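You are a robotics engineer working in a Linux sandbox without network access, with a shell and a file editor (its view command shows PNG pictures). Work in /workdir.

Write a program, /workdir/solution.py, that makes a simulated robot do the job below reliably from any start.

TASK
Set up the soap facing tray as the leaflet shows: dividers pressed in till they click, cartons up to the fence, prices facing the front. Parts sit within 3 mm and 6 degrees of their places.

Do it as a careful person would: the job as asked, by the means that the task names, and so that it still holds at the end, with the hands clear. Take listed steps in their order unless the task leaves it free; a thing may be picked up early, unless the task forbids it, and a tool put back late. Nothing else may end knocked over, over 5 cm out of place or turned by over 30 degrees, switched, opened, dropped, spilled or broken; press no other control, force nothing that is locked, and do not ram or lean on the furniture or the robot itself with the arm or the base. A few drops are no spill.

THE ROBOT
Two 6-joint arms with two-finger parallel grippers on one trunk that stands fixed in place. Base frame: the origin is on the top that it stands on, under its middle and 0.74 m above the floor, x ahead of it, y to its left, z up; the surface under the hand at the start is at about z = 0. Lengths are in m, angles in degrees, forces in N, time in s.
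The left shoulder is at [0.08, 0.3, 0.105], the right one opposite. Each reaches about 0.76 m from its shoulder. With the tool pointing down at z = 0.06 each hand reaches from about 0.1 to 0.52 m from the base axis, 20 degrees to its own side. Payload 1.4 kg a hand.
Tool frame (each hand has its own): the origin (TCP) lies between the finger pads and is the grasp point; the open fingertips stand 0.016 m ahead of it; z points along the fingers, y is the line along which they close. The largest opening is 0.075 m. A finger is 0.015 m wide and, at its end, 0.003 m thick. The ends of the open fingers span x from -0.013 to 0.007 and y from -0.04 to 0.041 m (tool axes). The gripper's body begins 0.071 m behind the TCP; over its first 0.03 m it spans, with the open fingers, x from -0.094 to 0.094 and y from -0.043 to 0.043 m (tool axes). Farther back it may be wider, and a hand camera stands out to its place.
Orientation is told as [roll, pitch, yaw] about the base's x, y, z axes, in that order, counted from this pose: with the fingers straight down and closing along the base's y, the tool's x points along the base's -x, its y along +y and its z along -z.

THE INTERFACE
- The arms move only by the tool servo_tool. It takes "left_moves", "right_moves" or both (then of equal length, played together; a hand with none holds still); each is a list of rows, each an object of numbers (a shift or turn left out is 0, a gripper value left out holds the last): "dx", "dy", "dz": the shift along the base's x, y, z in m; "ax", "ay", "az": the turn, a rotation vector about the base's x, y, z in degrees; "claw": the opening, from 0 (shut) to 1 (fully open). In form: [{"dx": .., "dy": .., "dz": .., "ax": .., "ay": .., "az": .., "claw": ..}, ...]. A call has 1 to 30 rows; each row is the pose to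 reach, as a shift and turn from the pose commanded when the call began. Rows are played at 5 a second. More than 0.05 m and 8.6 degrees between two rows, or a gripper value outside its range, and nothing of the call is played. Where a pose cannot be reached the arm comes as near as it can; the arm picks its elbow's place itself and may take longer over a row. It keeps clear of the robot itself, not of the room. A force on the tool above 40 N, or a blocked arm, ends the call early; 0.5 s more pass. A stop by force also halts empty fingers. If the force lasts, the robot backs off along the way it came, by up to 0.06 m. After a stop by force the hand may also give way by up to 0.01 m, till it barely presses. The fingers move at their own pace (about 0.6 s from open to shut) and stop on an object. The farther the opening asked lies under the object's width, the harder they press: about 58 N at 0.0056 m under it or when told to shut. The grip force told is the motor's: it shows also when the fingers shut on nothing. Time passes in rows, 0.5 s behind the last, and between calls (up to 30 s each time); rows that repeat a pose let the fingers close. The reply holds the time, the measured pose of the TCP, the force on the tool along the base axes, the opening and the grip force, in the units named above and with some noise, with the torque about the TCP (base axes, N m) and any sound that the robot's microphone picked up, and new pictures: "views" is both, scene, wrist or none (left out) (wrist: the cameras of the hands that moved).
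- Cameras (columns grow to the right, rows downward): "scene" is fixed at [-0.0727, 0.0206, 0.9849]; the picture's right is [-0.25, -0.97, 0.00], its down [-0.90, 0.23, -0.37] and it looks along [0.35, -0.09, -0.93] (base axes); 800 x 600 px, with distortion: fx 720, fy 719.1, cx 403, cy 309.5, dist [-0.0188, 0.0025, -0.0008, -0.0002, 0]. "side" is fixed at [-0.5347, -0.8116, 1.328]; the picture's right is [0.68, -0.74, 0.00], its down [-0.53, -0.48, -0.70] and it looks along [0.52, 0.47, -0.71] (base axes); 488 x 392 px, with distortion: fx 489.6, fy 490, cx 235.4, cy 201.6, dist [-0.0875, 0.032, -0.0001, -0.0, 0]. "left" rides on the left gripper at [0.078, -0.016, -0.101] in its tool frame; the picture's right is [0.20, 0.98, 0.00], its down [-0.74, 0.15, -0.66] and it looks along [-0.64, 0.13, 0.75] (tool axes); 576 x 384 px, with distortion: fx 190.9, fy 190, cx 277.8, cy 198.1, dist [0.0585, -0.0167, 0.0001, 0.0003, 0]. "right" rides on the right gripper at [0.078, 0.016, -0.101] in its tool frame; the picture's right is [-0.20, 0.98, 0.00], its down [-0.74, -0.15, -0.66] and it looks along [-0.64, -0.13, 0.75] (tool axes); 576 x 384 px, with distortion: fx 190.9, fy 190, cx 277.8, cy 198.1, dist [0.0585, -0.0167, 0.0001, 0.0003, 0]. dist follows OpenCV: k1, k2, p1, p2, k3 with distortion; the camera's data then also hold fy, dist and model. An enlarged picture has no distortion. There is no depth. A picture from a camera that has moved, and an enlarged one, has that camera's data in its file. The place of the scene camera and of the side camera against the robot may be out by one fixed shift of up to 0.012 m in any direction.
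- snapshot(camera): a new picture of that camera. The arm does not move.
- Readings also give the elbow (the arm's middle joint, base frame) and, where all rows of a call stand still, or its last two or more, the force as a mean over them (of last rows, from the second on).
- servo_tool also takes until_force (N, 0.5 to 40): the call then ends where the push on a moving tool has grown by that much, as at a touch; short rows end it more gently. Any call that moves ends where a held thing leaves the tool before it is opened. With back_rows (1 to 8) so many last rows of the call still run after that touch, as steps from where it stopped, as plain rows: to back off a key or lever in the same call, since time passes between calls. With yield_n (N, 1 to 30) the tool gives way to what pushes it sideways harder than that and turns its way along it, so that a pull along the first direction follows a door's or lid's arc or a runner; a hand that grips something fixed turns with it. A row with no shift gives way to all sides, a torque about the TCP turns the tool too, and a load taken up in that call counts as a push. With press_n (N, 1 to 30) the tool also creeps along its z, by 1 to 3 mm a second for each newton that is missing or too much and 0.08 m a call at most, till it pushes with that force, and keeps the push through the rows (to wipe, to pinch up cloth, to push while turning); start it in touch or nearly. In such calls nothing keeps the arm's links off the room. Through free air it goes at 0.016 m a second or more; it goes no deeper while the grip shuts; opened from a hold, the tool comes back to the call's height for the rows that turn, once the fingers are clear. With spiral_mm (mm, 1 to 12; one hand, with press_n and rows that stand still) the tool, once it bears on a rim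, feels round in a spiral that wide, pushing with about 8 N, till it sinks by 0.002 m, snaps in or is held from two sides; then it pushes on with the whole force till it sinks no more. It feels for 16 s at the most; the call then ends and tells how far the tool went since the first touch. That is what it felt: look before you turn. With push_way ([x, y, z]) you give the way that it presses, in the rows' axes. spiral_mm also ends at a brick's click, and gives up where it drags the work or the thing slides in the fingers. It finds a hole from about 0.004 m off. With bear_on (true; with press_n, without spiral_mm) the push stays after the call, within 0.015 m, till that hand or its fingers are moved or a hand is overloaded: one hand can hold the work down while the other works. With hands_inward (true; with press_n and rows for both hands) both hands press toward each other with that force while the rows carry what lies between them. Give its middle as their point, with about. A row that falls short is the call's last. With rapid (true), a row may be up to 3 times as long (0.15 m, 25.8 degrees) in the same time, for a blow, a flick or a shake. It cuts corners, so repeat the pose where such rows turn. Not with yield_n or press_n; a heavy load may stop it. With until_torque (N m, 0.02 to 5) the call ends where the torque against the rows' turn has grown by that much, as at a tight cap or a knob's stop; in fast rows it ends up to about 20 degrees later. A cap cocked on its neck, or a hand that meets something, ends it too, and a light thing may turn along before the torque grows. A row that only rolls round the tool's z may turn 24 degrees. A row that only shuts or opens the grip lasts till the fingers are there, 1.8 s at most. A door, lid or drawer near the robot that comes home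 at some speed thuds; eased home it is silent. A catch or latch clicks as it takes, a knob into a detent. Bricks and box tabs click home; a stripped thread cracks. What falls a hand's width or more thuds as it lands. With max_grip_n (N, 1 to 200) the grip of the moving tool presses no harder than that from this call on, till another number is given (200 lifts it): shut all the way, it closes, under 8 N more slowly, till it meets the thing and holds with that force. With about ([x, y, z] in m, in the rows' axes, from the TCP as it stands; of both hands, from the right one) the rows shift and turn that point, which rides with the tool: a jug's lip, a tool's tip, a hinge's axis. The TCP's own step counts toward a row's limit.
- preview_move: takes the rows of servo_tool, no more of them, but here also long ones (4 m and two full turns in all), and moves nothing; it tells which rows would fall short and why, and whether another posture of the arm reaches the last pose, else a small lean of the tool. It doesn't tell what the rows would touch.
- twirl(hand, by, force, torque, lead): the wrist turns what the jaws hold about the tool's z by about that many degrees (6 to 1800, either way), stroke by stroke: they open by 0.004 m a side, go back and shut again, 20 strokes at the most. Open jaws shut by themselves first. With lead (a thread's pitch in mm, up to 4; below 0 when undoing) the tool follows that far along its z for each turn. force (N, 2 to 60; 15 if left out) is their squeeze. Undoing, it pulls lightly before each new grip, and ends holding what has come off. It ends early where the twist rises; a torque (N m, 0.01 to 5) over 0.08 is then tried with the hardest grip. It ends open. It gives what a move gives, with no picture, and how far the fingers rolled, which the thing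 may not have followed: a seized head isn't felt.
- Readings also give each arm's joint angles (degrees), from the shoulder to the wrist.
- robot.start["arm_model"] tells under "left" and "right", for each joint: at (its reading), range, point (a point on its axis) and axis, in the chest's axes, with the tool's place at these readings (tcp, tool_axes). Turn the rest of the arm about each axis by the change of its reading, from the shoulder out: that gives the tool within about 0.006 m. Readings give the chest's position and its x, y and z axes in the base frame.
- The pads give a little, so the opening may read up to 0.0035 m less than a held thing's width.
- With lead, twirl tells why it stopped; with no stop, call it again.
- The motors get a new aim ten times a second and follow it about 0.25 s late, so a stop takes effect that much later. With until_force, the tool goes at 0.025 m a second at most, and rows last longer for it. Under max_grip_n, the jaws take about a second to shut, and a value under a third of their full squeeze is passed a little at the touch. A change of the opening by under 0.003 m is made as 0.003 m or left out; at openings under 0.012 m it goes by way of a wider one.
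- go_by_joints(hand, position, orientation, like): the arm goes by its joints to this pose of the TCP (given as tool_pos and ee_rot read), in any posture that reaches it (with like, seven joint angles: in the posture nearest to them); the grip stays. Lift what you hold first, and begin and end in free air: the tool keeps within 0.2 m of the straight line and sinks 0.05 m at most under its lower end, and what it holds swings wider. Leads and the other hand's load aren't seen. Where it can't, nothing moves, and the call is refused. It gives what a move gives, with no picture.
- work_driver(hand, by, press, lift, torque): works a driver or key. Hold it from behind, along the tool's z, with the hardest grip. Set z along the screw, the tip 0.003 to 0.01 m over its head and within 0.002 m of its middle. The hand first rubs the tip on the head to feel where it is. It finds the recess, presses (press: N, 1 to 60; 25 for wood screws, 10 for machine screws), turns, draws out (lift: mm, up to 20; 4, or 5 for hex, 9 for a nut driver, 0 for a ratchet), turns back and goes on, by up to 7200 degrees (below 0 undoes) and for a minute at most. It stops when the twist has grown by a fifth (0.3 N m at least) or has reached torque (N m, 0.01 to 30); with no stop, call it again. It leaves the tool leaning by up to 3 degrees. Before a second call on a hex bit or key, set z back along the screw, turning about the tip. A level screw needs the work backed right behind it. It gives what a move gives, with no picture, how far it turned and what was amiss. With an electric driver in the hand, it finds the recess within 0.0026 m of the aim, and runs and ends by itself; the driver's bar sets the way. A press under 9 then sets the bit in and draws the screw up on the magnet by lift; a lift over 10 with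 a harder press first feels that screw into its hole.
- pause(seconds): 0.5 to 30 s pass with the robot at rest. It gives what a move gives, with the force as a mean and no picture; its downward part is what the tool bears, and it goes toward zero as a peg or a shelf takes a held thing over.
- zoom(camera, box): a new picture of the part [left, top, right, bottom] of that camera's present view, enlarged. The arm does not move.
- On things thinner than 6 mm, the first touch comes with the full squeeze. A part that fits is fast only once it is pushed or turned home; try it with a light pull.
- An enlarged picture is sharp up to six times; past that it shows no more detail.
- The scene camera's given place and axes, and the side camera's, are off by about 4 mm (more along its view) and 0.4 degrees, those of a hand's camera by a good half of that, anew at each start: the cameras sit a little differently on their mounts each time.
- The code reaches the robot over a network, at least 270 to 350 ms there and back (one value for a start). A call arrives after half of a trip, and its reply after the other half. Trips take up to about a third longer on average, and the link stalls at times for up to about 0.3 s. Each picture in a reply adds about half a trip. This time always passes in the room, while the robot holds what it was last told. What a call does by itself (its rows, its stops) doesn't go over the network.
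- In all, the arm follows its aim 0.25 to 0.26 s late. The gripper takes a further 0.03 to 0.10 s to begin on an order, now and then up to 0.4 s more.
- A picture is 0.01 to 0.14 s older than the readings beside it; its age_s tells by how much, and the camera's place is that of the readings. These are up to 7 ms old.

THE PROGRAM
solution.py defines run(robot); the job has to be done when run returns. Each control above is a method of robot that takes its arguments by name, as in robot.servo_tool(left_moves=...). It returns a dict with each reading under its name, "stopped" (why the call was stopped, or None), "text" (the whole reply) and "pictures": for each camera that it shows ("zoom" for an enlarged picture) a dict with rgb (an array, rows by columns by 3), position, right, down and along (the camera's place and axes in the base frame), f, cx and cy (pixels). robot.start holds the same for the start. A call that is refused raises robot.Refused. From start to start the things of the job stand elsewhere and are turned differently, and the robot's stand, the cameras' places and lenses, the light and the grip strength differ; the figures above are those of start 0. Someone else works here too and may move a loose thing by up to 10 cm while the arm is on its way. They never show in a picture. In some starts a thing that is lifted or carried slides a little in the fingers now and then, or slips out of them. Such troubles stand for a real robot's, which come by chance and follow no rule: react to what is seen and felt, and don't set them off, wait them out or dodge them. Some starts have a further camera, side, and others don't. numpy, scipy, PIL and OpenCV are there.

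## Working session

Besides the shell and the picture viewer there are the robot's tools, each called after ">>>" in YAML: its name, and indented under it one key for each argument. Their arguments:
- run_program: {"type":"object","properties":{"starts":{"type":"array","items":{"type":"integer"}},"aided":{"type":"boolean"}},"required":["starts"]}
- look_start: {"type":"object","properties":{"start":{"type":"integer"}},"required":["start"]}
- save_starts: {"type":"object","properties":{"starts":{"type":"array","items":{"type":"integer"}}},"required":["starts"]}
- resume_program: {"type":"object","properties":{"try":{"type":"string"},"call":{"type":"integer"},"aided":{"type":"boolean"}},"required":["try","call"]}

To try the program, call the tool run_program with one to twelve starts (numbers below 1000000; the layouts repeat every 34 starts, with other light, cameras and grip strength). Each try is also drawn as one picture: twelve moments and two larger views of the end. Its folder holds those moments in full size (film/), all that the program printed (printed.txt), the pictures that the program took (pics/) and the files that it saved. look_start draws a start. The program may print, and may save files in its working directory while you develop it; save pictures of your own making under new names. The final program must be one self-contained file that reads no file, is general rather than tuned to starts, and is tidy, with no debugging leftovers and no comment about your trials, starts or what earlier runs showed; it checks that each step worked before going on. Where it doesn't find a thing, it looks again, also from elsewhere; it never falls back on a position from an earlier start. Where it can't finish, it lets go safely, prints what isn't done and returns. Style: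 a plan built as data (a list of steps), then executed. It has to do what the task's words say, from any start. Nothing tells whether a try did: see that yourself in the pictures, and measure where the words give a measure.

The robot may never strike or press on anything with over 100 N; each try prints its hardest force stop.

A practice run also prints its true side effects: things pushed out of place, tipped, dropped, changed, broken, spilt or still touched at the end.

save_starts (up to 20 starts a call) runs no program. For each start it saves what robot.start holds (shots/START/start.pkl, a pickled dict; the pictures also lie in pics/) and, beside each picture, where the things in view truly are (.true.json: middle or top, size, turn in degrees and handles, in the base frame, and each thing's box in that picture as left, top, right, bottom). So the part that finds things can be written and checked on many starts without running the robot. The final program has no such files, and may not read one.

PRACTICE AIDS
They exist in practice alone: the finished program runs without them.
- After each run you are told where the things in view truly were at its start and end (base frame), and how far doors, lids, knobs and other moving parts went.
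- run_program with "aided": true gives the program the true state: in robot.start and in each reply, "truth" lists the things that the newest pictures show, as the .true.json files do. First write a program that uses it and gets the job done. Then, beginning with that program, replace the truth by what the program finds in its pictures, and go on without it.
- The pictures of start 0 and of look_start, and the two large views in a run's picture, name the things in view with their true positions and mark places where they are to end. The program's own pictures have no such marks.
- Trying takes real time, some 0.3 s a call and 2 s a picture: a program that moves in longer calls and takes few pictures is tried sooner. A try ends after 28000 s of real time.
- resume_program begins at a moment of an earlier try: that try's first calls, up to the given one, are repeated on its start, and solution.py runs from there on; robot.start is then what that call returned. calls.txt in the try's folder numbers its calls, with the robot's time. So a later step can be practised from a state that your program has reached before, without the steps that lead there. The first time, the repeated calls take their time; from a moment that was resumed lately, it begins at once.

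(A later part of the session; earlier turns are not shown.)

```bash
cd /workdir && export OMP_NUM_THREADS=1 && ./build.sh && python /tmp/t3.py; cat src/l_skill.py
```

```text
0.03 0.009 [[ 1.    0.    0.  ]
 [ 0.   -0.34 -0.94]
 [ 0.    0.    0.03]]
[ 79.  23.  84.  66.  70. -73.] [0.01] None
[ 79.  23.  77.  73.  70. -73.] [0.01] [ 1.37  0.44  1.07  1.5   1.22 -1.28]
(0, 0) 2 9.3 False [9.4 9.  8.9 8.8 9.  9.3]
(6, 0) 11 6.7 True [ 9.4 10.2 11.2 11.9  8.8  6.7]
(0, 0.025) 5 2.1 True [ 9.4 10.2 11.2 12.2  8.8  2.1]
(12, 0) 20 3.2 True [ 9.4 11.3  8.8  7.3  9.3  3.2]
(6, 0.025) 13 -5.7 True [ 9.4 11.4  9.   7.1 -0.4 -5.7]
(18, 0) 28 -3.9 True [ 9.4 11.1  7.2  8.   0.7 -3.9]
(0, -0.04) -6 7.5 False [ 9.4  6.7  7.6 10.7  8.9  7.5]
(0, 0.05) 7 -19.1 True [  9.4  11.4   9.3  -0.1  -9.4 -19.1]
(12, 0.025) 21 -13.5 True [  9.4  11.2   7.3   0.6  -5.5 -13.5]
(24, 0) 37 -9.4 True [ 9.4  8.5  9.2  1.8 -3.8 -9.4]
(6, -0.04) 6 5.8 False [9.4 8.3 7.3 6.6 6.1 5.8]
(6, 0.05) 14 -23.6 True [  9.4  11.4   4.7  -4.4 -15.4 -23.6]
(18, 0.025) 29 -18.6 True [  9.4   8.6   5.3  -3.3 -11.5 -18.6]
(30, 0) 45 -14.5 True [  9.4   6.1   7.1  -1.6  -7.8 -14.5]
(12, -0.04) 17 11.4 False [ 9.4  9.5  9.8 10.2 10.8 11.4]
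(12, 0.05) 21 -28.0 True [  9.4   8.7   0.7  -9.8 -19.8 -28. ]
(24, 0.025) 37 -22.8 True [  9.4   6.1   1.3  -6.6 -15.1 -22.8]
(36, 0) 45 -19.1 True [  9.4   6.9   4.   -4.1 -11.4 -19.1]
(18, -0.04) 26 8.5 False [ 9.4 10.7 11.8  8.   6.8  8.5]
(18, 0.05) 28 -32.0 True [  9.4   6.2  -2.1 -13.4 -23.1 -32. ]
(30, 0.025) 45 -26.4 True [  9.4   7.1  -1.   -9.5 -18.5 -26.4]
(42, 0) 45 -23.1 True [  9.4   7.7   1.6  -6.2 -14.4 -23.1]
(24, -0.04) 36 10.9 False [ 9.4 11.7  6.4  8.2 10.8 10.9]
(0, 0.1) 8 -29.1 False [  9.4   8.9  -8.2 -22.7 -33.6 -29.1]
(24, 0.05) 36 -33.7 True [  9.4   7.3  -4.2 -16.5 -26.1 -33.7]
[[ 0.06  0.3   0.06]
 [ 0.06  0.28  0.1 ]
 [ 0.08  0.18  0.35]
 [ 0.13 -0.07  0.34]
 [ 0.14 -0.11  0.27]
 [ 0.12 -0.08  0.23]]
[[0.03 0.02 0.01 0.02 0.03]] [0.01]

# ---------------------------------------------------------------- handling parts

# For each kind: the grip (N); the heights over its seat (m) at which it meets its guides and at which it is surely
# between them; how closely it is aimed (m); and along which of its own axes its seat does not hold it.
Handling = namedtuple("Handling", "grip entry inside aim loose")
HANDLING = {"divider": Handling(200, 0.0141, 0.0092, 0.0005, (0, 0, 0)), "fence": Handling(200, 0.017, 0.0125, 0.0006, (0, 0, 0)),
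            "ticket": Handling(40, 0.0153, 0.0108, 0.0005, (1, 0, 0)), "sled": Handling(200, 0.004, 0.0025, 0.0003, (0, 1, 0)),
            "carton": Handling(22, 0.0, 0.003, 0.0007, (1, 1, 0))}
# Where to aim on one try after another, in steps of twice the aim's tolerance.
SEARCH = [(0, 0), (0, 0), (1, 1), (-1, -1), (1, -1), (-1, 1), (2, 0), (-2, 0), (0, 2), (0, -2)]
# A carton comes down in the middle of the room that its lane has: how far behind its place, and how high over it (m).
LANE_DESCENT = [(0.01, 0.062), (0.007, 0.034), (0.006, 0.008)]
PINCH = np.array([[x, y, z] for x, z in ((0, 14), (-12, -10), (12, -10)) for y in (-15, 15)]) * MM


def box_corners(shape):
    return np.array([[x, y, z] for x in (shape.lo[0], shape.hi[0]) for y in (shape.lo[1], shape.hi[1]) for z in (shape.lo[2], shape.hi[2])])


def resting_doubt(part, by):
    """The covariance of a part's shifts and turns where it rests. A plate in a slot can also lean."""
    if part.astray:
        return np.diag(np.square(ASTRAY_DOUBT * by / (4 * MM)))
    cover = np.diag(np.square([by, by, 0.3 * MM, 0.2 * DEG, 0.2 * DEG, by / 0.045]))
    if part.kind in ("divider", "fence"):
        length = part.pose[:3, np.argmax(part.shape.hi)]
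        cover[3:, 3:] += np.outer(length, length) * (1.5 * DEG) ** 2
    return cover


def levelled(pose, seat, loose=(1, 1, 0)):
    """The pose as level as a seat, and off it only along the seat's loose axes."""
    d = gap(UPRIGHT, inv(seat) @ pose)
    return seat @ moved(UPRIGHT, np.r_[d[:3] * loose, 0, 0, d[5] * loose[0] * loose[1]])


def strays(part, seat):
    """How far a part is off its seat in the ways that the seat leaves to it. A degree counts as half a millimetre."""
    d = gap(UPRIGHT, inv(seat) @ levelled(part.pose, seat, HANDLING[part.kind].loose))
    return max(norm(d[:3]), abs(d[5]) / DEG * 0.5 * MM)


def off_guides(kind, pose, seat):
    """How far a part seems to be off its seat, on the level, in the ways that the seat holds it."""
    return norm((inv(seat) @ pose)[:2, 3] * np.subtract(1, HANDLING[kind].loose[:2]))


class Hands(Rig):
    """Takes parts, hands them over and puts them in. Grasps stay in `tried` unless they have worked."""

    def __init__(self, robot):
        super().__init__(robot)
        self.tried = []

    def close_on(self, leg):
        arm, part = leg.arm, leg.part
        arm.leg, arm.failures = leg, 0
        arm.set_fingers(0.0, max_grip_n=HANDLING[part.kind].grip)
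        trace('closed', arm.opening, leg.width)  #DBG
        if not leg.width - 0.0035 < arm.opening < leg.width + 0.003:
            self.world.suspects.add(part)
            raise Trouble(f"the {arm.side} fingers did not close on the {part.name}")
        off = gap(np.eye(4), inv(part.pose @ leg.tool) @ arm.pose)
        arm.load, arm.unsure, part.astray = part, part.astray or self.other(arm).unsure and self.other(arm).load is part, False
        arm.grip = arm.first_grip = inv(leg.tool @ moved(np.eye(4), off * (1, 0, 1, 0, 1, 0)))

    def let_go(self, arm, pose):
        """Opens the fingers and draws them off the part, which comes to rest at this pose."""
        arm.load.pose, arm.load = pose, None
        arm.set_fingers(opened(arm.leg.width, Planner.RELEASE), max_grip_n=200)
        arm.line(moved(arm.pose, Z * (arm.leg.depth + 0.014)), free=False)

    def leave(self, arm, pose):
        """Lets go of a part that is to be taken again, and looks where it has come to rest."""
        part = arm.load
        arm.relax()
        self.let_go(arm, moved(pose, gap(pose, arm.pose @ arm.grip) * (1, 1, 0, 0, 0, 1)))
        self.must_see(arm, part, resting_doubt(part, 1.2 * MM))

    def make_out(self, arm, part):
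        """Looks at a part from high above. One that has gone astray is first made out anew."""
        thought = part.pose
        if part.astray and not self.look(arm, part, resting_doubt(part, 1.3 * part.doubt), zoom=3):
            self.world.forget(part)
            self.search_below(arm)
            raise Trouble(f"the {part.name} does not lie as it seemed to")
        if part.astray:
            lies_flat = Relief([t for t in self.world.things if t is not part]).settle(part, arm.pose[:3, 3])
            part.astray, part.doubt = not lies_flat or part.lead < 0.15, 2 * MM
        self.confirm(arm, part, thought)

    def confirm(self, arm, part, thought):
        """Looks at a part that is to be taken. One that lies otherwise than was thought needs a new plan."""
        self.must_see(arm, part, resting_doubt(part, 1.25 * part.doubt))
        trace('made out', part.astray, round(part.lead, 2), np.round(gap(thought, part.pose) * 1000, 1)) if part.lead > 0.02 else 0  #DBG
        if norm(gap(thought, part.pose)[3:]) > 12 * DEG:
            raise Trouble(f"the {part.name} lies another way than it seemed to")

    def take(self, leg):
        """Grasps a part where it rests, and lifts it unless it is only to be shifted."""
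        arm, part = leg.arm, leg.part
        hover = max(leg.rise_in, leg.depth + 0.01)
        self.tried.append((arm, part.kind, part.pose @ leg.tool))
        self.park(self.other(arm))
        self.come_over(arm, moved(part.pose @ leg.tool, Z * hover), opened(leg.width, leg.gap))
        self.make_out(arm, part)
        self.come_down(arm, moved(part.pose @ leg.tool, Z * hover))
        self.confirm(arm, part, part.pose)
        tool = part.pose @ leg.tool
        arm.line(moved(tool, Z * (leg.depth + 0.004)))
        arm.trim(moved(tool, Z * (leg.depth + 0.004)), PINCH, np.tile((1, 1, 0.3), (len(PINCH), 1)), 0.0012)
        arm.line(tool, free=False)
        arm.trim(tool, PINCH, np.ones_like(PINCH), 0.0015, most=2, free=False)
        trace('at grasp', np.round(gap(arm.pose, tool) * 1000, 1))  #DBG
        if norm(gap(arm.pose, tool)[:3]) > 0.0045:
            raise Trouble(f"something keeps the {arm.side} fingers from the {part.name}")
        if leg.depth < 0.005:
            arm.drop(0.003)
        self.close_on(leg)
        if not leg.in_place:
            arm.line(moved(arm.pose, Z * leg.rise_in), free=False)
        self.tried.pop()

    def hand_over(self, giving, taking):
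        """Passes the part from one hand to the other in the air."""
        giver, taker, part = giving.arm, taking.arm, giving.part
        self.travel(giver, giver.joints(giving.to @ inv(giver.grip))[0])
        self.must_see(giver)
        self.tried.append((taker, part.kind, taking.to @ taking.tool))
        self.travel(taker, taker.joints(part.pose @ taking.tool @ shift(0, 0, -0.05))[0], opened(taking.width, 0.007))
        for back in (taking.depth + 0.008, 0):
            self.look_across(taker, giver)
            taker.line(part.pose @ taking.tool @ shift(0, 0, -back))
            taker.trim(part.pose @ taking.tool @ shift(0, 0, -back), PINCH, np.ones_like(PINCH), 0.001)
        self.close_on(taking)
        giver.load = None
        giver.set_fingers(opened(giving.width, 0.006), max_grip_n=200)
        giver.line(giver.pose @ shift(0, 0, -0.05))
        self.must_see(taker)
        self.tried.pop()

    def look_across(self, taker, giver):
        """Lets one hand's camera find the part that the other holds."""
        self.bodies()
        part, cover = giver.load, giver.offset.expect(giver.q)
        giver.load = None
        try:
            self.must_see(taker, part, cover + np.diag(self.GRIP_DOUBT ** 2))
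            giver.offset.learn(part.pose @ inv(giver.grip), cover / 2)
            giver.grip = inv(giver.pose) @ part.pose
        finally:
            giver.load = part

    def square(self, arm, tool, enough):
        """Trims the hand towards a pose, with most care for the tilt of its load. Tells whether that took much of a move."""
        middle, began = apply(tool, arm.grip[:3, 3]), arm.q
        keys = apply(inv(tool), middle + 0.06 * np.array([X, -X, Y, -Y]))
        arm.trim(tool, keys, np.tile((0.6, 0.6, 1), (4, 1)), enough, 4)
        return norm(arm.q - began) > 0.6 * DEG

    def aim(self, arm, pose, enough):
        """Trims the hand until a drop will bring the lower corners of its load to their places at this pose."""
        corners = box_corners(arm.load.shape)
        corners = corners[corners @ pose[2, :3] < 0]
        keys = np.vstack([corners, corners.mean(0), corners.mean(0) + 0.04 * pose[2, :3]])
        weights = np.array([(1, 1, 0)] * 4 + [(0, 0, 3), (0.25, 0.25, 0)])
        return arm.trim(pose @ inv(arm.grip), apply(arm.grip, keys), weights, enough, 8, drop=True)

    def height(self, arm, seat):
        """How high the load is over a seat."""
        return (arm.pose @ arm.grip)[2, 3] - seat[2, 3]

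    def enter(self, arm, seat, holder):
        """Gets the load between its guides. Where it lands on their rim, it is lifted and aimed anew."""
        rule = HANDLING[arm.load.kind]
        for _ in SEARCH:
            aside = np.multiply(SEARCH[arm.failures % len(SEARCH)], 2 * rule.aim)
            mark = moved(seat @ shift(*aside, 0), Z * max(rule.entry - 0.001, 0))
            for enough in (0.0012, 0.002):
                self.must_see(arm, holder)
                if arm.load.kind == "fence":
                    self.sight_along(arm, holder)
                if not self.square(arm, arm.over(mark @ inv(arm.grip), 0.007), enough):
                    break
            left = self.aim(arm, mark, rule.aim)
            arm.drop(self.height(arm, seat) - min(rule.inside, rule.entry) + 0.0035)
            trace('dropped', arm.failures, round(left * 1000, 2), np.round(gap(seat, arm.pose @ arm.grip) * 1000, 1), arm.force)  #DBG
            if self.height(arm, seat) > rule.entry + 0.007:
                break
            if self.height(arm, seat) > rule.inside:
                arm.push(7 if rule.entry > 0.01 else 3)
                if rule.entry > 0.01 and self.height(arm, seat) < rule.inside - 0.002:
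                    return
                arm.relax()
                trace('pushed', np.round(gap(seat, arm.pose @ arm.grip) * 1000, 1), arm.force)  #DBG
            if self.height(arm, seat) < rule.inside:
                return
            arm.failures += 1
            arm.drop(self.height(arm, mark) - 0.007)
        raise Trouble(f"the {arm.load.name} does not go between its guides")

    def stand_in_lane(self, arm, seat):
        """Sets a carton on its place. It would tip rather than slide, so one that is off is lifted and set down anew."""
        for _ in range(2):
            if self.height(arm, seat) < 0.004:
                arm.drop(self.height(arm, seat) - 0.007)
            self.enter(arm, seat, self.tray)
            if strays(Thing(arm.load.name, arm.pose @ arm.grip), seat) < 1.4 * MM:
                return

    def lower(self, arm, seat):
        """Takes the load down between deep guides until it rests."""
        if self.height(arm, seat) > 0.005:
            arm.line(arm.over(seat @ inv(arm.grip), 0.003), free=False)
        if any(HANDLING[arm.load.kind].loose):
            self.aim(arm, seat, 0.0008)
        arm.drop(self.height(arm, seat) + 0.0035)
        trace('down', np.round(gap(seat, arm.pose @ arm.grip) * 1000, 1), arm.force)  #DBG
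        if self.height(arm, seat) > 0.006 or off_guides(arm.load.kind, arm.pose @ arm.grip, seat) > 0.004:
            arm.failures += 1
            raise Trouble(f"the {arm.load.name} sticks in its guides")

    def slide(self, arm, seat):
        """Shifts the load to its place, in the ways that its seat leaves to it."""
        part, pose = arm.load, arm.pose @ arm.grip
        goal = moved(pose, np.r_[gap(levelled(pose, seat, HANDLING[part.kind].loose), seat)[:3], gap(pose, seat)[3:] * (part.kind == "carton")])
        corners = box_corners(part.shape)
        corners = corners[corners @ seat[2, :3] < 0]
        if strays(Thing(part.name, pose), seat) > 0.9 * MM:
            arm.trim(goal @ inv(arm.grip), apply(arm.grip, corners), np.tile((1, 1, 0.45), (4, 1)), 0.0008, 5, free=False)
        trace('slid', np.round(gap(UPRIGHT, inv(seat) @ pose) * 1000, 1), np.round(gap(UPRIGHT, inv(seat) @ arm.pose @ arm.grip) * 1000, 1))  #DBG

    def press(self, arm):
        """Pushes the load down harder and harder until it clicks, each time with less of the torque that was felt."""
        rest, lever, torque = arm.aim, arm.pose[:3, :3] @ arm.grip[:3, 3], np.zeros(3)
        for force in (16, 19, 21, 23, 25, 27):
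            if not self.clicked:
                arm.push(force, torque - cross(lever, Z * force), rest)
                felt = (arm.torque - cross(lever, arm.force)) * (1, 1, 0)
                trace('press', force, np.round(torque, 2), arm.force, np.round(felt, 2), np.round(arm.pose[:3, 3] * 1000, 1))  #DBG
                torque = np.clip(torque + 0.7 * felt, -0.8, 0.8)

    def bring_over(self, leg):
        """Carries the load to just above its guides; gives its seat."""
        arm, holder, local = leg.arm, leg.holder, inv(leg.holder.pose) @ leg.to
        way = LANE_DESCENT if leg.part.kind == "carton" else [(0, HANDLING[leg.part.kind].entry + 0.007)]

        def tool(behind, height):
            return holder.pose @ shift(0, behind, height) @ local @ inv(arm.grip)

        high = way[0][0], leg.rise_out + 0.004
        self.park(self.other(arm))
        self.come_over(arm, tool(*high))
        self.must_see(arm, holder, None if holder is self.tray else resting_doubt(holder, 1.5 * MM))
        self.come_down(arm, tool(*high))
        if len(way) > 1:
            self.square(arm, tool(*high), 0.0015)
        for spot in [spot for spot in way[:-1] if spot[1] < high[1]] + way[-1:]:
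            arm.line(tool(*spot), 0.006)
            miss = gap(tool(*spot) @ arm.grip, arm.pose @ arm.grip)
            trace('descent', spot, np.round(miss * 1000, 1), arm.force)  #DBG
            if miss[2] > 0.006 or norm(miss[:2]) > 0.008:
                raise Trouble(f"something is in the way of the {leg.part.name}")
        return holder.pose @ local

    def put_in(self, leg):
        """Brings the load down into its seat and lets go. A divider is pressed in if that is its last place."""
        arm, part, rule = leg.arm, leg.part, HANDLING[leg.part.kind]
        self.tried.append((arm, part.kind, leg.to @ leg.tool))
        seat = leg.to if leg.in_place else self.bring_over(leg)
        self.clicked = False
        if part.kind == "carton":
            self.stand_in_lane(arm, seat)
        elif not leg.in_place:
            self.enter(arm, seat, leg.holder)
            if rule.entry > 0.01:
                self.lower(arm, seat)
        if not leg.is_last:
            self.leave(arm, seat)
        else:
            if part.kind == "divider":
                self.press(arm)
                self.world.fast += [inv(self.tray.pose) @ seat] * self.clicked
            arm.relax()
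            if any(rule.loose):
                self.slide(arm, seat)
            self.let_go(arm, levelled(arm.pose @ arm.grip, seat, rule.loose))
            trace('RESULT', part.name, self.clicked, np.round(gap(UPRIGHT, inv(seat) @ part.pose) * 1000, 1))  #DBG
            if part.kind == "divider" and not self.clicked:
                raise Trouble("the divider has not clicked")
        self.tried.pop()

    def put_down(self, leg):
        """Sets the load down on a free spot of the table."""
        arm, hover = leg.arm, moved(leg.to, Z * leg.rise_out)
        self.tried.append((arm, leg.part.kind, leg.to @ leg.tool))
        self.come_over(arm, hover @ inv(arm.grip))
        self.look(arm)
        self.come_down(arm, hover @ inv(arm.grip))
        self.look(arm)
        arm.line(arm.over(leg.to @ inv(arm.grip), 0.005))
        arm.drop(self.height(arm, leg.to) + 0.004)
        self.leave(arm, leg.to)
        self.tried.pop()

    def go(self, legs):
        """Moves a part along a route."""
        if not legs[0].arm.load:
            self.take(legs[0])
        if len(legs) > 1:
            self.hand_over(*legs)
        (self.put_in if legs[-1].holder else self.put_down)(legs[-1])

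    def withdraw(self):
        """From wherever they are, and with what they still hold, takes both hands out of the way."""
        for arm in sorted(self.arms, key=lambda arm: arm.load is not None):
            if not arm.in_step:
                arm.relax()
            if arm.has_lost:
                print(f"The {arm.load.name} has slipped out of the {arm.side} hand.")
                self.world.forget(arm.load)
                arm.load = None
            if arm.shut and not arm.load:
                arm.set_fingers(opened(max(arm.opening, arm.leg.width), 0.005), max_grip_n=200)
            if not arm.parked:
                self.back_off(arm)
                self.park(arm)
```

```bash
cd /workdir && cat src/m_job.py src/j_job0.py src/g_arm.py
```

```text
# ---------------------------------------------------------------- the job

class Job(Hands):
    """Works through a plan. Whether a step is done is judged anew from what the cameras show after every move."""

    TRIES, REFITS, TOLERANCE = 14, 4, 3 * MM

    def __init__(self, robot):
        super().__init__(robot)
        self.steps, self.done, self.tries, self.refits = [], {}, Counter(), Counter()

    def seat(self, step):
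        return self.tray.pose @ shift(*np.array(step[1]) * MM)

    def occupant(self, step):
        """The part that stands at the step's place, well or badly."""
        near = [t for t in self.world.named(step[0]) if norm(t.place[:2] - self.seat(step)[:2, 3]) < 0.015]
        return near[0] if near else None

    def misfit(self, step):
        """How far the step's part is off its place; infinite if it is not in its seat."""
        part = self.occupant(step) if self.world.named("tray") else None
        if part is None or part.astray or any(arm.load is part for arm in self.arms):
            return np.inf
        if part.kind == "divider" and self.world.is_fast(part):
            return 0.0
        seats = [self.seat(step) @ T for T in [UPRIGHT] + ALIKE[part.kind]]
        off = min((strays(part, seat) for seat in seats if is_near(part.pose, seat)), default=np.inf)
        return max(off, 0.01) if part.kind == "divider" else off

    def is_done(self, step):
        """A part has to come well within its tolerance, less so with each refit. Once there, it may drift a little."""
        self.done[step] = self.misfit(step) < max(1.4 + 0.3 * self.refits[step], 2.1 * self.done.get(step, False)) * MM
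        return self.done[step]

    def check_seating(self, step):
        """A part that has just been put in, but does not show where its guides would hold it, must be sitting on them.

        A sled that has one edge on a guide leans."""
        part = self.occupant(step) if self.misfit(step) < np.inf and not self.done.get(step) else None
        if part is None or self.world.is_fast(part):
            return
        level = part.pose
        if part.kind == "sled":
            lean = Freedom([part], level @ shift(0, 0, part.shape.lo[2]), (MM, MM, 0, 0, 6 * DEG, DEG))
            fit = Fit([self.scene.close_up(part.corners)], self.world.things + self.bodies(), [part], [lean], 8)
            trace('lean', round(fit.share(part), 2), np.round(lean.change * (1e3, 1e3, 1e3, 57, 57, 57), 1), round(off_guides(part.kind, part.pose, self.seat(step)) * 1000, 1))  #DBG
        if off_guides(part.kind, part.pose, self.seat(step)) > 2.6 * MM:
            trace('ON GUIDES', part.name, off_guides(part.kind, part.pose, self.seat(step)))  #DBG
            part.astray, part.doubt = True, 3 * MM
        else:
            part.pose = level

    def next_step(self):
        """The first step that is not done, leaving out those whose part is in its seat and cannot be bettered."""
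        return next((step for step in self.steps if not self.is_done(step)
                     and (self.misfit(step) == np.inf or self.refits[step] < self.REFITS)), None)

    def blockers(self, step):
        """The parts of later steps that stand in this step's lane, where its part has to come down."""
        later = [other for other in self.steps[self.steps.index(step) + 1:] if other[0] == step[0] and other[1][0] == step[1][0]]
        return [self.occupant(other) for other in later if self.misfit(other) < np.inf and self.misfit(step) == np.inf]

    def route(self, step):
        """The legs that bring the step nearer to being done. What has fallen on the tray goes first, then what blocks the lane."""
        self.look_for("tray")
        blockers = self.blockers(step)
        placed = [self.occupant(other) for other in self.steps if other != step and self.misfit(other) < 0.01 and self.occupant(other) not in blockers]
        self.look_for(step[0], 1 + sum(part.name == step[0] for part in placed))
        loose = [t for t in self.world.things if t.kind in HOLDS and t not in placed]
        wanted = blockers or [t for t in loose if t.name == step[0]]
        fallen = [t for t in self.world.seated() if t.astray and t in loose]
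        parts = [arm.load for arm in self.arms if arm.load] or fallen + [t for t in wanted if self.occupant(step) in (None, t) and t not in fallen]
        planners = [Planner(self.arms, self.world.things, self.clutter, self.tried, part, self.seat(step), eager) for part in parts for eager in (False, True)]
        for planner in sorted(planners, key=lambda p: (p.part not in fallen, p.eager, p.eager or p.direct[0], norm(p.part.place - self.seat(step)[:3, 3]))):
            price, legs = planner.route(loose) if planner.part in wanted else planner.put_away()
            if legs:
                trace('route', round(price, 1), legs[0].part.name, np.round(legs[0].part.place, 3), [(leg.arm.side, np.round(leg.tool[:3, 1:], 2).T.tolist()) for leg in legs], 'last' if legs[-1].is_last else np.round(legs[-1].to[:3, 3], 3), 'in place' * legs[0].in_place, 'EAGER' * planner.eager)  #DBG
                return legs
        self.world.suspects.update(parts)
        raise Trouble(f"no hand can bring the {step[0]} to its place")

    def regroup(self):
        """Clears the view and looks at the table."""
        for _ in range(3):
            try:
                self.withdraw()
                return self.survey()
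            except Trouble as trouble:
                trace('TROUBLE', trouble)  #DBG
                print(f"While drawing back: {trouble}.")
        raise Trouble("the hands cannot get clear")

    def farthest_first(self, stage):
        """Of parts that are alike, the one with the longest way goes first: it has the choice, and empty slots to rest in."""
        parts = self.world.named(stage[0][0])
        if not parts or any(step[0] != stage[0][0] for step in stage):
            return stage
        return sorted(stage, key=lambda step: -sum(norm(t.place - self.seat(step)[:3, 3]) for t in parts))

    def work_through(self, plan):
        self.regroup()
        for stage in plan:
            self.steps += self.farthest_first(stage)
            while step := self.next_step():
                self.tries[step] += 1
                self.refits[step] += self.misfit(step) < np.inf
                trace('=====', step, self.tries[step], round(_tm.time() - _T0))  #DBG
                save_state(self)  #DBG
                if self.tries[step] > self.TRIES:
                    raise Trouble(f"the {step[0]} cannot be brought to its place")
                try:
                    self.go(self.route(step))
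                except Trouble as trouble:
                    trace('TROUBLE', trouble)  #DBG
                    print(f"At the {step[0]}: {trouble}.")
                self.regroup()
                self.check_seating(step)

    def finish(self):
        """Sets down whatever is still held, and takes the hands clear."""
        for _ in range(3):
            try:
                self.withdraw()
                for part in [arm.load for arm in self.arms if arm.load]:
                    legs = Planner(self.arms, self.world.things, self.clutter, self.tried, part, part.pose).put_away()[1]
                    if legs:
                        self.go(legs)
                        self.withdraw()
                return
            except Trouble as trouble:
                print(f"While finishing: {trouble}.")


def run(robot):
    job = Job(robot)
    try:
        job.begin()
        job.work_through(PLAN)
    except Trouble as trouble:
        print(f"Giving up: {trouble}.")
    job.finish()
    for step in (step for stage in PLAN for step in stage if job.misfit(step) > Job.TOLERANCE):
        print(f"Not done: the {step[0]} at {step[1]} mm on the tray.")

# ---------------------------------------------------------------- the plan

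# The leaflet's steps in their order. Each lists its parts, with the place of each one's middle on the tray (mm).
PLAN = [
    [("divider", (x, 3.4, 33)) for x in SOCKETS],
    [("sled", (x, -21, 37)) for x in LANES.values()],
    [("fence", (0, FENCE_Y, 27.5))],
    [(f"{paint} ticket", (x, FENCE_Y, 40)) for paint, x in LANES.items()],
    [(f"{paint} carton", (x, -27.6, 50)) for paint, x in LANES.items()],
    [(f"{paint} carton", (x, 3.8, 50)) for paint, x in LANES.items()]]

# ---------------------------------------------------------------- the arms

class Trouble(Exception):
    """A step did not go as planned; the things have to be looked at again."""


class Offset:
    """A Kalman filter for how the tool truly lies against its reading.

    Its states: the joints' offsets, their sag, a shift and turn of the foot, a shift in the tool,
    and a further offset of each joint that holds only near the last posture."""

    SPREAD = np.r_[[1.3 * DEG] * 6, [0.6 * DEG] * 4, [6 * MM] * 3, [0.3 * DEG] * 3, [1.2 * MM] * 3, [0.22 * DEG] * 6]

    def __init__(self, chain, q):
        self.chain, self.last = chain, q
        self.state, self.cover = np.zeros(len(self.SPREAD)), np.diag(self.SPREAD ** 2)

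    def weight(self, q):
        """How much of its greatest load each of the four middle joints bears."""
        T, points, axes = self.chain.forward(q)
        lever = cross(T[..., None, :3, 3] - 0.1 * T[..., None, :3, 2] - points[..., 1:5, :], -Z)
        return (lever * axes[..., 1:5, :]).sum(-1) / (0.4, 0.3, 0.1, 0.1)

    def nearness(self, q):
        return np.exp(-((q - self.last) ** 2).sum(-1, keepdims=True))

    def bend(self, q):
        bend = self.state[:6] + self.nearness(q) * self.state[-6:]
        bend[..., 1:5] += self.weight(q) * self.state[6:10]
        return bend

    def ends(self):
        foot = shift(*self.chain.points[0])
        return moved(foot, self.state[10:16]) @ inv(foot), shift(*self.state[16:19])

    def pose(self, q):
        """The true poses of the tool at these readings."""
        foot, tip = self.ends()
        return foot @ self.chain.pose(q + self.bend(q)) @ tip

    def joints(self, T):
        """The readings that put the tool at these true poses."""
        foot, tip = self.ends()
        q = self.chain.solve(inv(foot) @ T @ inv(tip))
        return q - self.bend(q - self.bend(q))

    def basis(self, q):
        T, J = self.pose(q), self.chain.jacobian(q + self.bend(q))
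        foot = np.r_[cross(np.eye(3), T[:3, 3] - self.chain.points[0]).T, np.eye(3)]
        return np.c_[J, J[:, 1:5] * self.weight(q), np.eye(6, 3), foot, np.r_[T[:3, :3], np.zeros((3, 3))], J]

    def expect(self, q):
        """Moves the filter to this posture; gives the covariance of the tool's pose there."""
        fade = np.r_[np.ones(len(self.SPREAD) - 6), np.repeat(self.nearness(q), 6)]
        fresh = (1 - fade ** 2) * self.SPREAD ** 2
        fresh[-6:] += (0.08 * DEG) ** 2
        self.state, self.cover, self.last = self.state * fade, self.cover * np.outer(fade, fade) + np.diag(fresh), q
        return self.basis(q) @ self.cover @ self.basis(q).T

    def learn(self, T, cover):
        """Takes in the tool's pose as a picture showed it, with the covariance that was left."""
        H = self.basis(self.last)
        before = H @ self.cover @ H.T
        gain = self.cover @ H.T @ np.linalg.inv(before)
        for _ in range(2):
            self.state = self.state + gain @ gap(self.pose(self.last), T)
        self.cover = self.cover - gain @ (before - cover) @ gain.T


class Arm:
    """Moves one arm. Its joints stick, so each is commanded ahead of its goal by a lead that is learnt on the way."""

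    STIFFNESS = np.array([80, 80, 80, 10, 10, 10.0])
    SCATTER = np.array([0.1, 0.15, 0.22, 0.12, 0.1, 0.1]) * DEG
    CHOICES = np.array([[k >> j & 1 for j in range(6)] for k in range(64)], bool)
    FULL = 0.075

    def __init__(self, call, start, side):
        self.call, self.side, self.sign = call, side, 1 if side == "left" else -1
        self.chain = Chain(start, side)
        self.read(start)
        self.camera = Camera(call, side, start["pictures"][side], self.locate)
        self.mount = self.given_mount = inv(self.chain.pose(self.q)) @ self.camera.whole.given
        self.offset = Offset(self.chain, self.q)
        self.aim, self.in_step, self.parked = self.q, False, False
        self.ahead = np.array([0.3, 0.65, 1.0, 0.35, 0.35, 0.45]) * DEG
        self.behind = np.array([-0.3, -1.3, -0.6, -0.75, -0.35, -0.45]) * DEG
        self.load, self.leg, self.shut, self.unsure, self.failures = None, None, False, False, 0
        self.grip = self.first_grip = np.eye(4)

    def read(self, reply):
        if f"{self.side}_tool_pos" in reply:
            turned = Rotation.from_euler("xyz", reply[f"{self.side}_ee_rot"], degrees=True).as_matrix()
            self.q = self.chain.solve(frame(turned @ TOOL_DOWN, reply[f"{self.side}_tool_pos"]))
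            self.opening, self.squeeze = reply[f"{self.side}_gripper_width"], reply[f"{self.side}_grip_force"]
            self.force, self.torque = (np.array(reply[f"{self.side}_{name}"]) for name in ("contact_force", "torque"))

    def locate(self, view):
        """The hand camera's true pose. A picture brings a fresh reading of the arm with it."""
        if view:
            self.q = self.chain.solve(view.given @ inv(self.given_mount))
        return self.pose @ self.mount

    @property
    def pose(self):
        return self.offset.pose(self.q)

    @property
    def has_lost(self):
        """Whether the load has left the fingers: they are slack then, or shut on nothing."""
        return bool(self.load) and (self.squeeze < 4 or self.opening < 0.35 * self.leg.width)

    def joints(self, T):
        q = self.offset.joints(T)
        return q, self.chain.margin(q)

    def body(self, q=None, opening=None):
        """The hand and the arm's links as things."""
        q = self.q if q is None else q
        hand = hand_shape(self.sign, round((self.opening if opening is None else opening) / MM))
        return [Thing("hand", self.offset.pose(q), hand), Thing("arm", np.eye(4), arm_shape(self.chain, q))]

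    def jump(self, q):
        """Goes to a posture by the robot's own way, after which the commanded pose is known exactly."""
        T = self.chain.pose(q)
        angles = Rotation.from_matrix(T[:3, :3] @ TOOL_DOWN).as_euler("xyz", degrees=True)
        like = np.zeros(7)
        like[self.chain.used] = q / DEG
        self.call("go_by_joints", hand=self.side, position=T[:3, 3].tolist(), orientation=angles.tolist(), like=like.tolist())
        self.aim, self.in_step, self.parked = q, True, False

    def play(self, aims, opening=None, **options):
        """Commands these postures, with further rows wherever one would be too long."""
        path = [self.aim]
        for q in np.clip(aims, self.chain.lo + 0.003, self.chain.hi - 0.003):
            d = gap(self.chain.pose(path[-1]), self.chain.pose(q))
            path += list(np.linspace(path[-1], q, 2 + int(max(norm(d[:3]) / 0.045, norm(d[3:]) / (7.6 * DEG))))[1:])
        for first in range(1, len(path), 30):
            origin, rows = self.chain.pose(self.aim), []
            for T in self.chain.pose(np.array(path[first:first + 30])):
                d = gap(origin, T)
                rows.append(dict(zip(("dx", "dy", "dz", "ax", "ay", "az"), np.r_[d[:3], d[3:] / DEG].tolist())))
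                if opening is not None:
                    rows[-1]["claw"] = float(np.clip(opening / self.FULL, 0, 1))
            self.shut = self.shut if opening is None else opening == 0
            reply = self.call("servo_tool", **{f"{self.side}_moves": rows}, **options)
            self.aim, self.parked = path[first:first + 30][-1], False
            if reply["stopped"] or "out of reach" in reply["text"]:
                self.aim, self.in_step = self.q, False
                raise Trouble(f"the {self.side} arm was stopped: {reply['stopped'] or 'the pose is out of its reach'}")

    def spaced(self, path, step):
        """Postures along a path, at most `step` apart at the tool and closer at both ends."""
        path = np.vstack([self.q, path])
        poses = self.chain.pose(path)
        steps = [gap(a, b) for a, b in zip(poses, poses[1:])]
        along = np.r_[0, np.cumsum([max(norm(d[:3]), 0.25 * norm(d[3:]), 1e-7) for d in steps])]
        count = int(along[-1] / step) + 1
        pace = np.minimum(np.minimum(np.arange(count + 2) + 1, count + 2 - np.arange(count + 2)), 2) if count > 1 else np.ones(1)
        marks = along[-1] * np.cumsum(pace) / pace.sum()
        return np.array([np.interp(marks, along, joint) for joint in path.T]).T

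    def lead(self, way):
        """The lead of each joint for going up or down; one that is to stay is held in the middle of its play."""
        return np.where(way > 0, self.ahead, np.where(way < 0, self.behind, (self.ahead + self.behind) / 2))

    def follow(self, path, step=0.03, free=True, opening=None):
        """Runs along a path of postures. In free air it also learns the leads."""
        began, stands, way, aims = self.q, self.q, np.zeros(6), []
        for q in self.spaced(path, step):
            due = np.abs(q - stands) > 0.04 * DEG
            way, stands = np.where(due, np.sign(q - stands), way), np.where(due, q, stands)
            aims.append(stands + self.lead(way))
        self.play(aims + aims[-1:], opening)
        if free and np.abs(stands - self.q).max() > 2.5 * DEG:
            self.in_step = False
        elif free:
            self.learn_leads(way, stands - self.q, norm(self.q - began))

    def learn_leads(self, way, short, distance):
        """A joint that ended short of its goal needs more lead that way; after a long move, the other lead shifts too."""
        surprise, shared = 0.6 * np.clip(short, -DEG, DEG) * np.abs(way), 0.6 * min(1.0, distance / 0.3)
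        self.ahead = self.ahead + surprise * np.where(way > 0, 1, shared)
        self.behind = np.minimum(self.behind + surprise * np.where(way > 0, shared, 1), self.ahead - 0.1 * DEG)

    def line(self, T, step=0.008, free=True, opening=None):
        """Takes the tool straight to a true pose."""
        here = self.pose
        d = gap(here, T)
        count = int(max(norm(d[:3]) / 0.01, norm(d[3:]) / (3 * DEG))) + 1
        path, margin = self.joints(np.array([moved(here, d * (k + 1) / count) for k in range(count)]))
        if margin.min() < -1.5 * DEG:
            raise Trouble(f"the {self.side} arm cannot keep a straight line there")
        self.follow(path, step, free, opening)

    def misses(self, T, keys, weights, drop=False):
        """How far points on the tool are from their places at pose T, and how each joint moves them.

        With `drop`, it is what will be left of that once the shoulder alone has done its best."""
        here, J = self.pose, self.chain.jacobian(self.q)
        miss = ((apply(T, keys) - apply(here, keys)) * weights).ravel()
        A = ((J[:3].T + cross(J[3:].T, (keys @ here[:3, :3].T)[:, None])).swapaxes(1, 2) * weights[..., None]).reshape(-1, 6)
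        rest = np.eye(len(miss)) - drop * np.outer(unit(A[:, 1]), unit(A[:, 1]))
        return rest @ miss, rest @ A

    def trim(self, T, keys, weights, enough, most=6, drop=False, free=True):
        """Short steps, each by as few joints as will do, until the points are near enough. Gives the miss that is left.

        Before a drop, only the joints that move finely are used. In touch, a joint that stays behind is sent farther."""
        lag = np.zeros(6)
        for count in range(most + 1):
            miss, A = self.misses(T, keys, weights, drop)
            plans = []
            for used in self.CHOICES[~self.CHOICES[:, 1:3].any(1)] if drop else self.CHOICES:
                B = A * used
                step = np.linalg.solve(B.T @ B + 3e-5 * np.eye(6), B.T @ miss)
                plans.append((norm(miss - B @ step) ** 2 + norm(B * self.SCATTER * (0.5 if drop else 1)) ** 2, len(plans), step))
            _, choice, step = min(plans)
            trace('   trim', drop, round(np.abs(miss).max() * 1000, 2), np.round(step / DEG, 2), np.round(self.q / DEG, 2))  #DBG
            if not choice or np.abs(miss).max() < enough or count == most:
                return np.abs(miss).max()
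            goal, lag = self.q + step, lag * (lag * step > 0)
            self.follow([goal + lag], 0.004, free)
            lag = np.clip(lag + 0.6 * (goal - self.q), -DEG, DEG) * (step != 0) * (not free)

    def dropped(self, q, height):
        """The posture with the tool lower by the shoulder alone, which is the way that strays least from what is foreseen."""
        return q - np.eye(6)[1] * height / self.chain.jacobian(q)[2, 1]

    def drop(self, height):
        self.follow([self.dropped(self.q, height)], 0.003, free=height < 0)

    def over(self, T, height):
        """The pose from which a drop by that height ends at pose T."""
        return self.offset.pose(self.dropped(self.joints(T)[0], -height))

    def push(self, force, torque=(0, 0, 0), rest=None):
        """Pushes straight down, with a torque about the tool's point, by commanding the joints on from where they rest."""
        goal = (self.aim if rest is None else rest) + self.chain.jacobian(self.q).T @ np.r_[-Z * force, torque] / self.STIFFNESS
        self.play([*np.linspace(self.aim, goal, 4)[1:], goal])

    def relax(self):
        """Takes the push off every joint."""
        for _ in range(3):
            goal = self.q + self.lead(np.zeros(6))
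            far = np.abs(goal - self.aim).max() > 1.5 * DEG
            self.play(np.linspace(self.aim, goal, 2 + 2 * far)[1:])
            if not far:
                break

    def set_fingers(self, opening, **options):
        self.play([self.aim] * 2, opening, **options)
```

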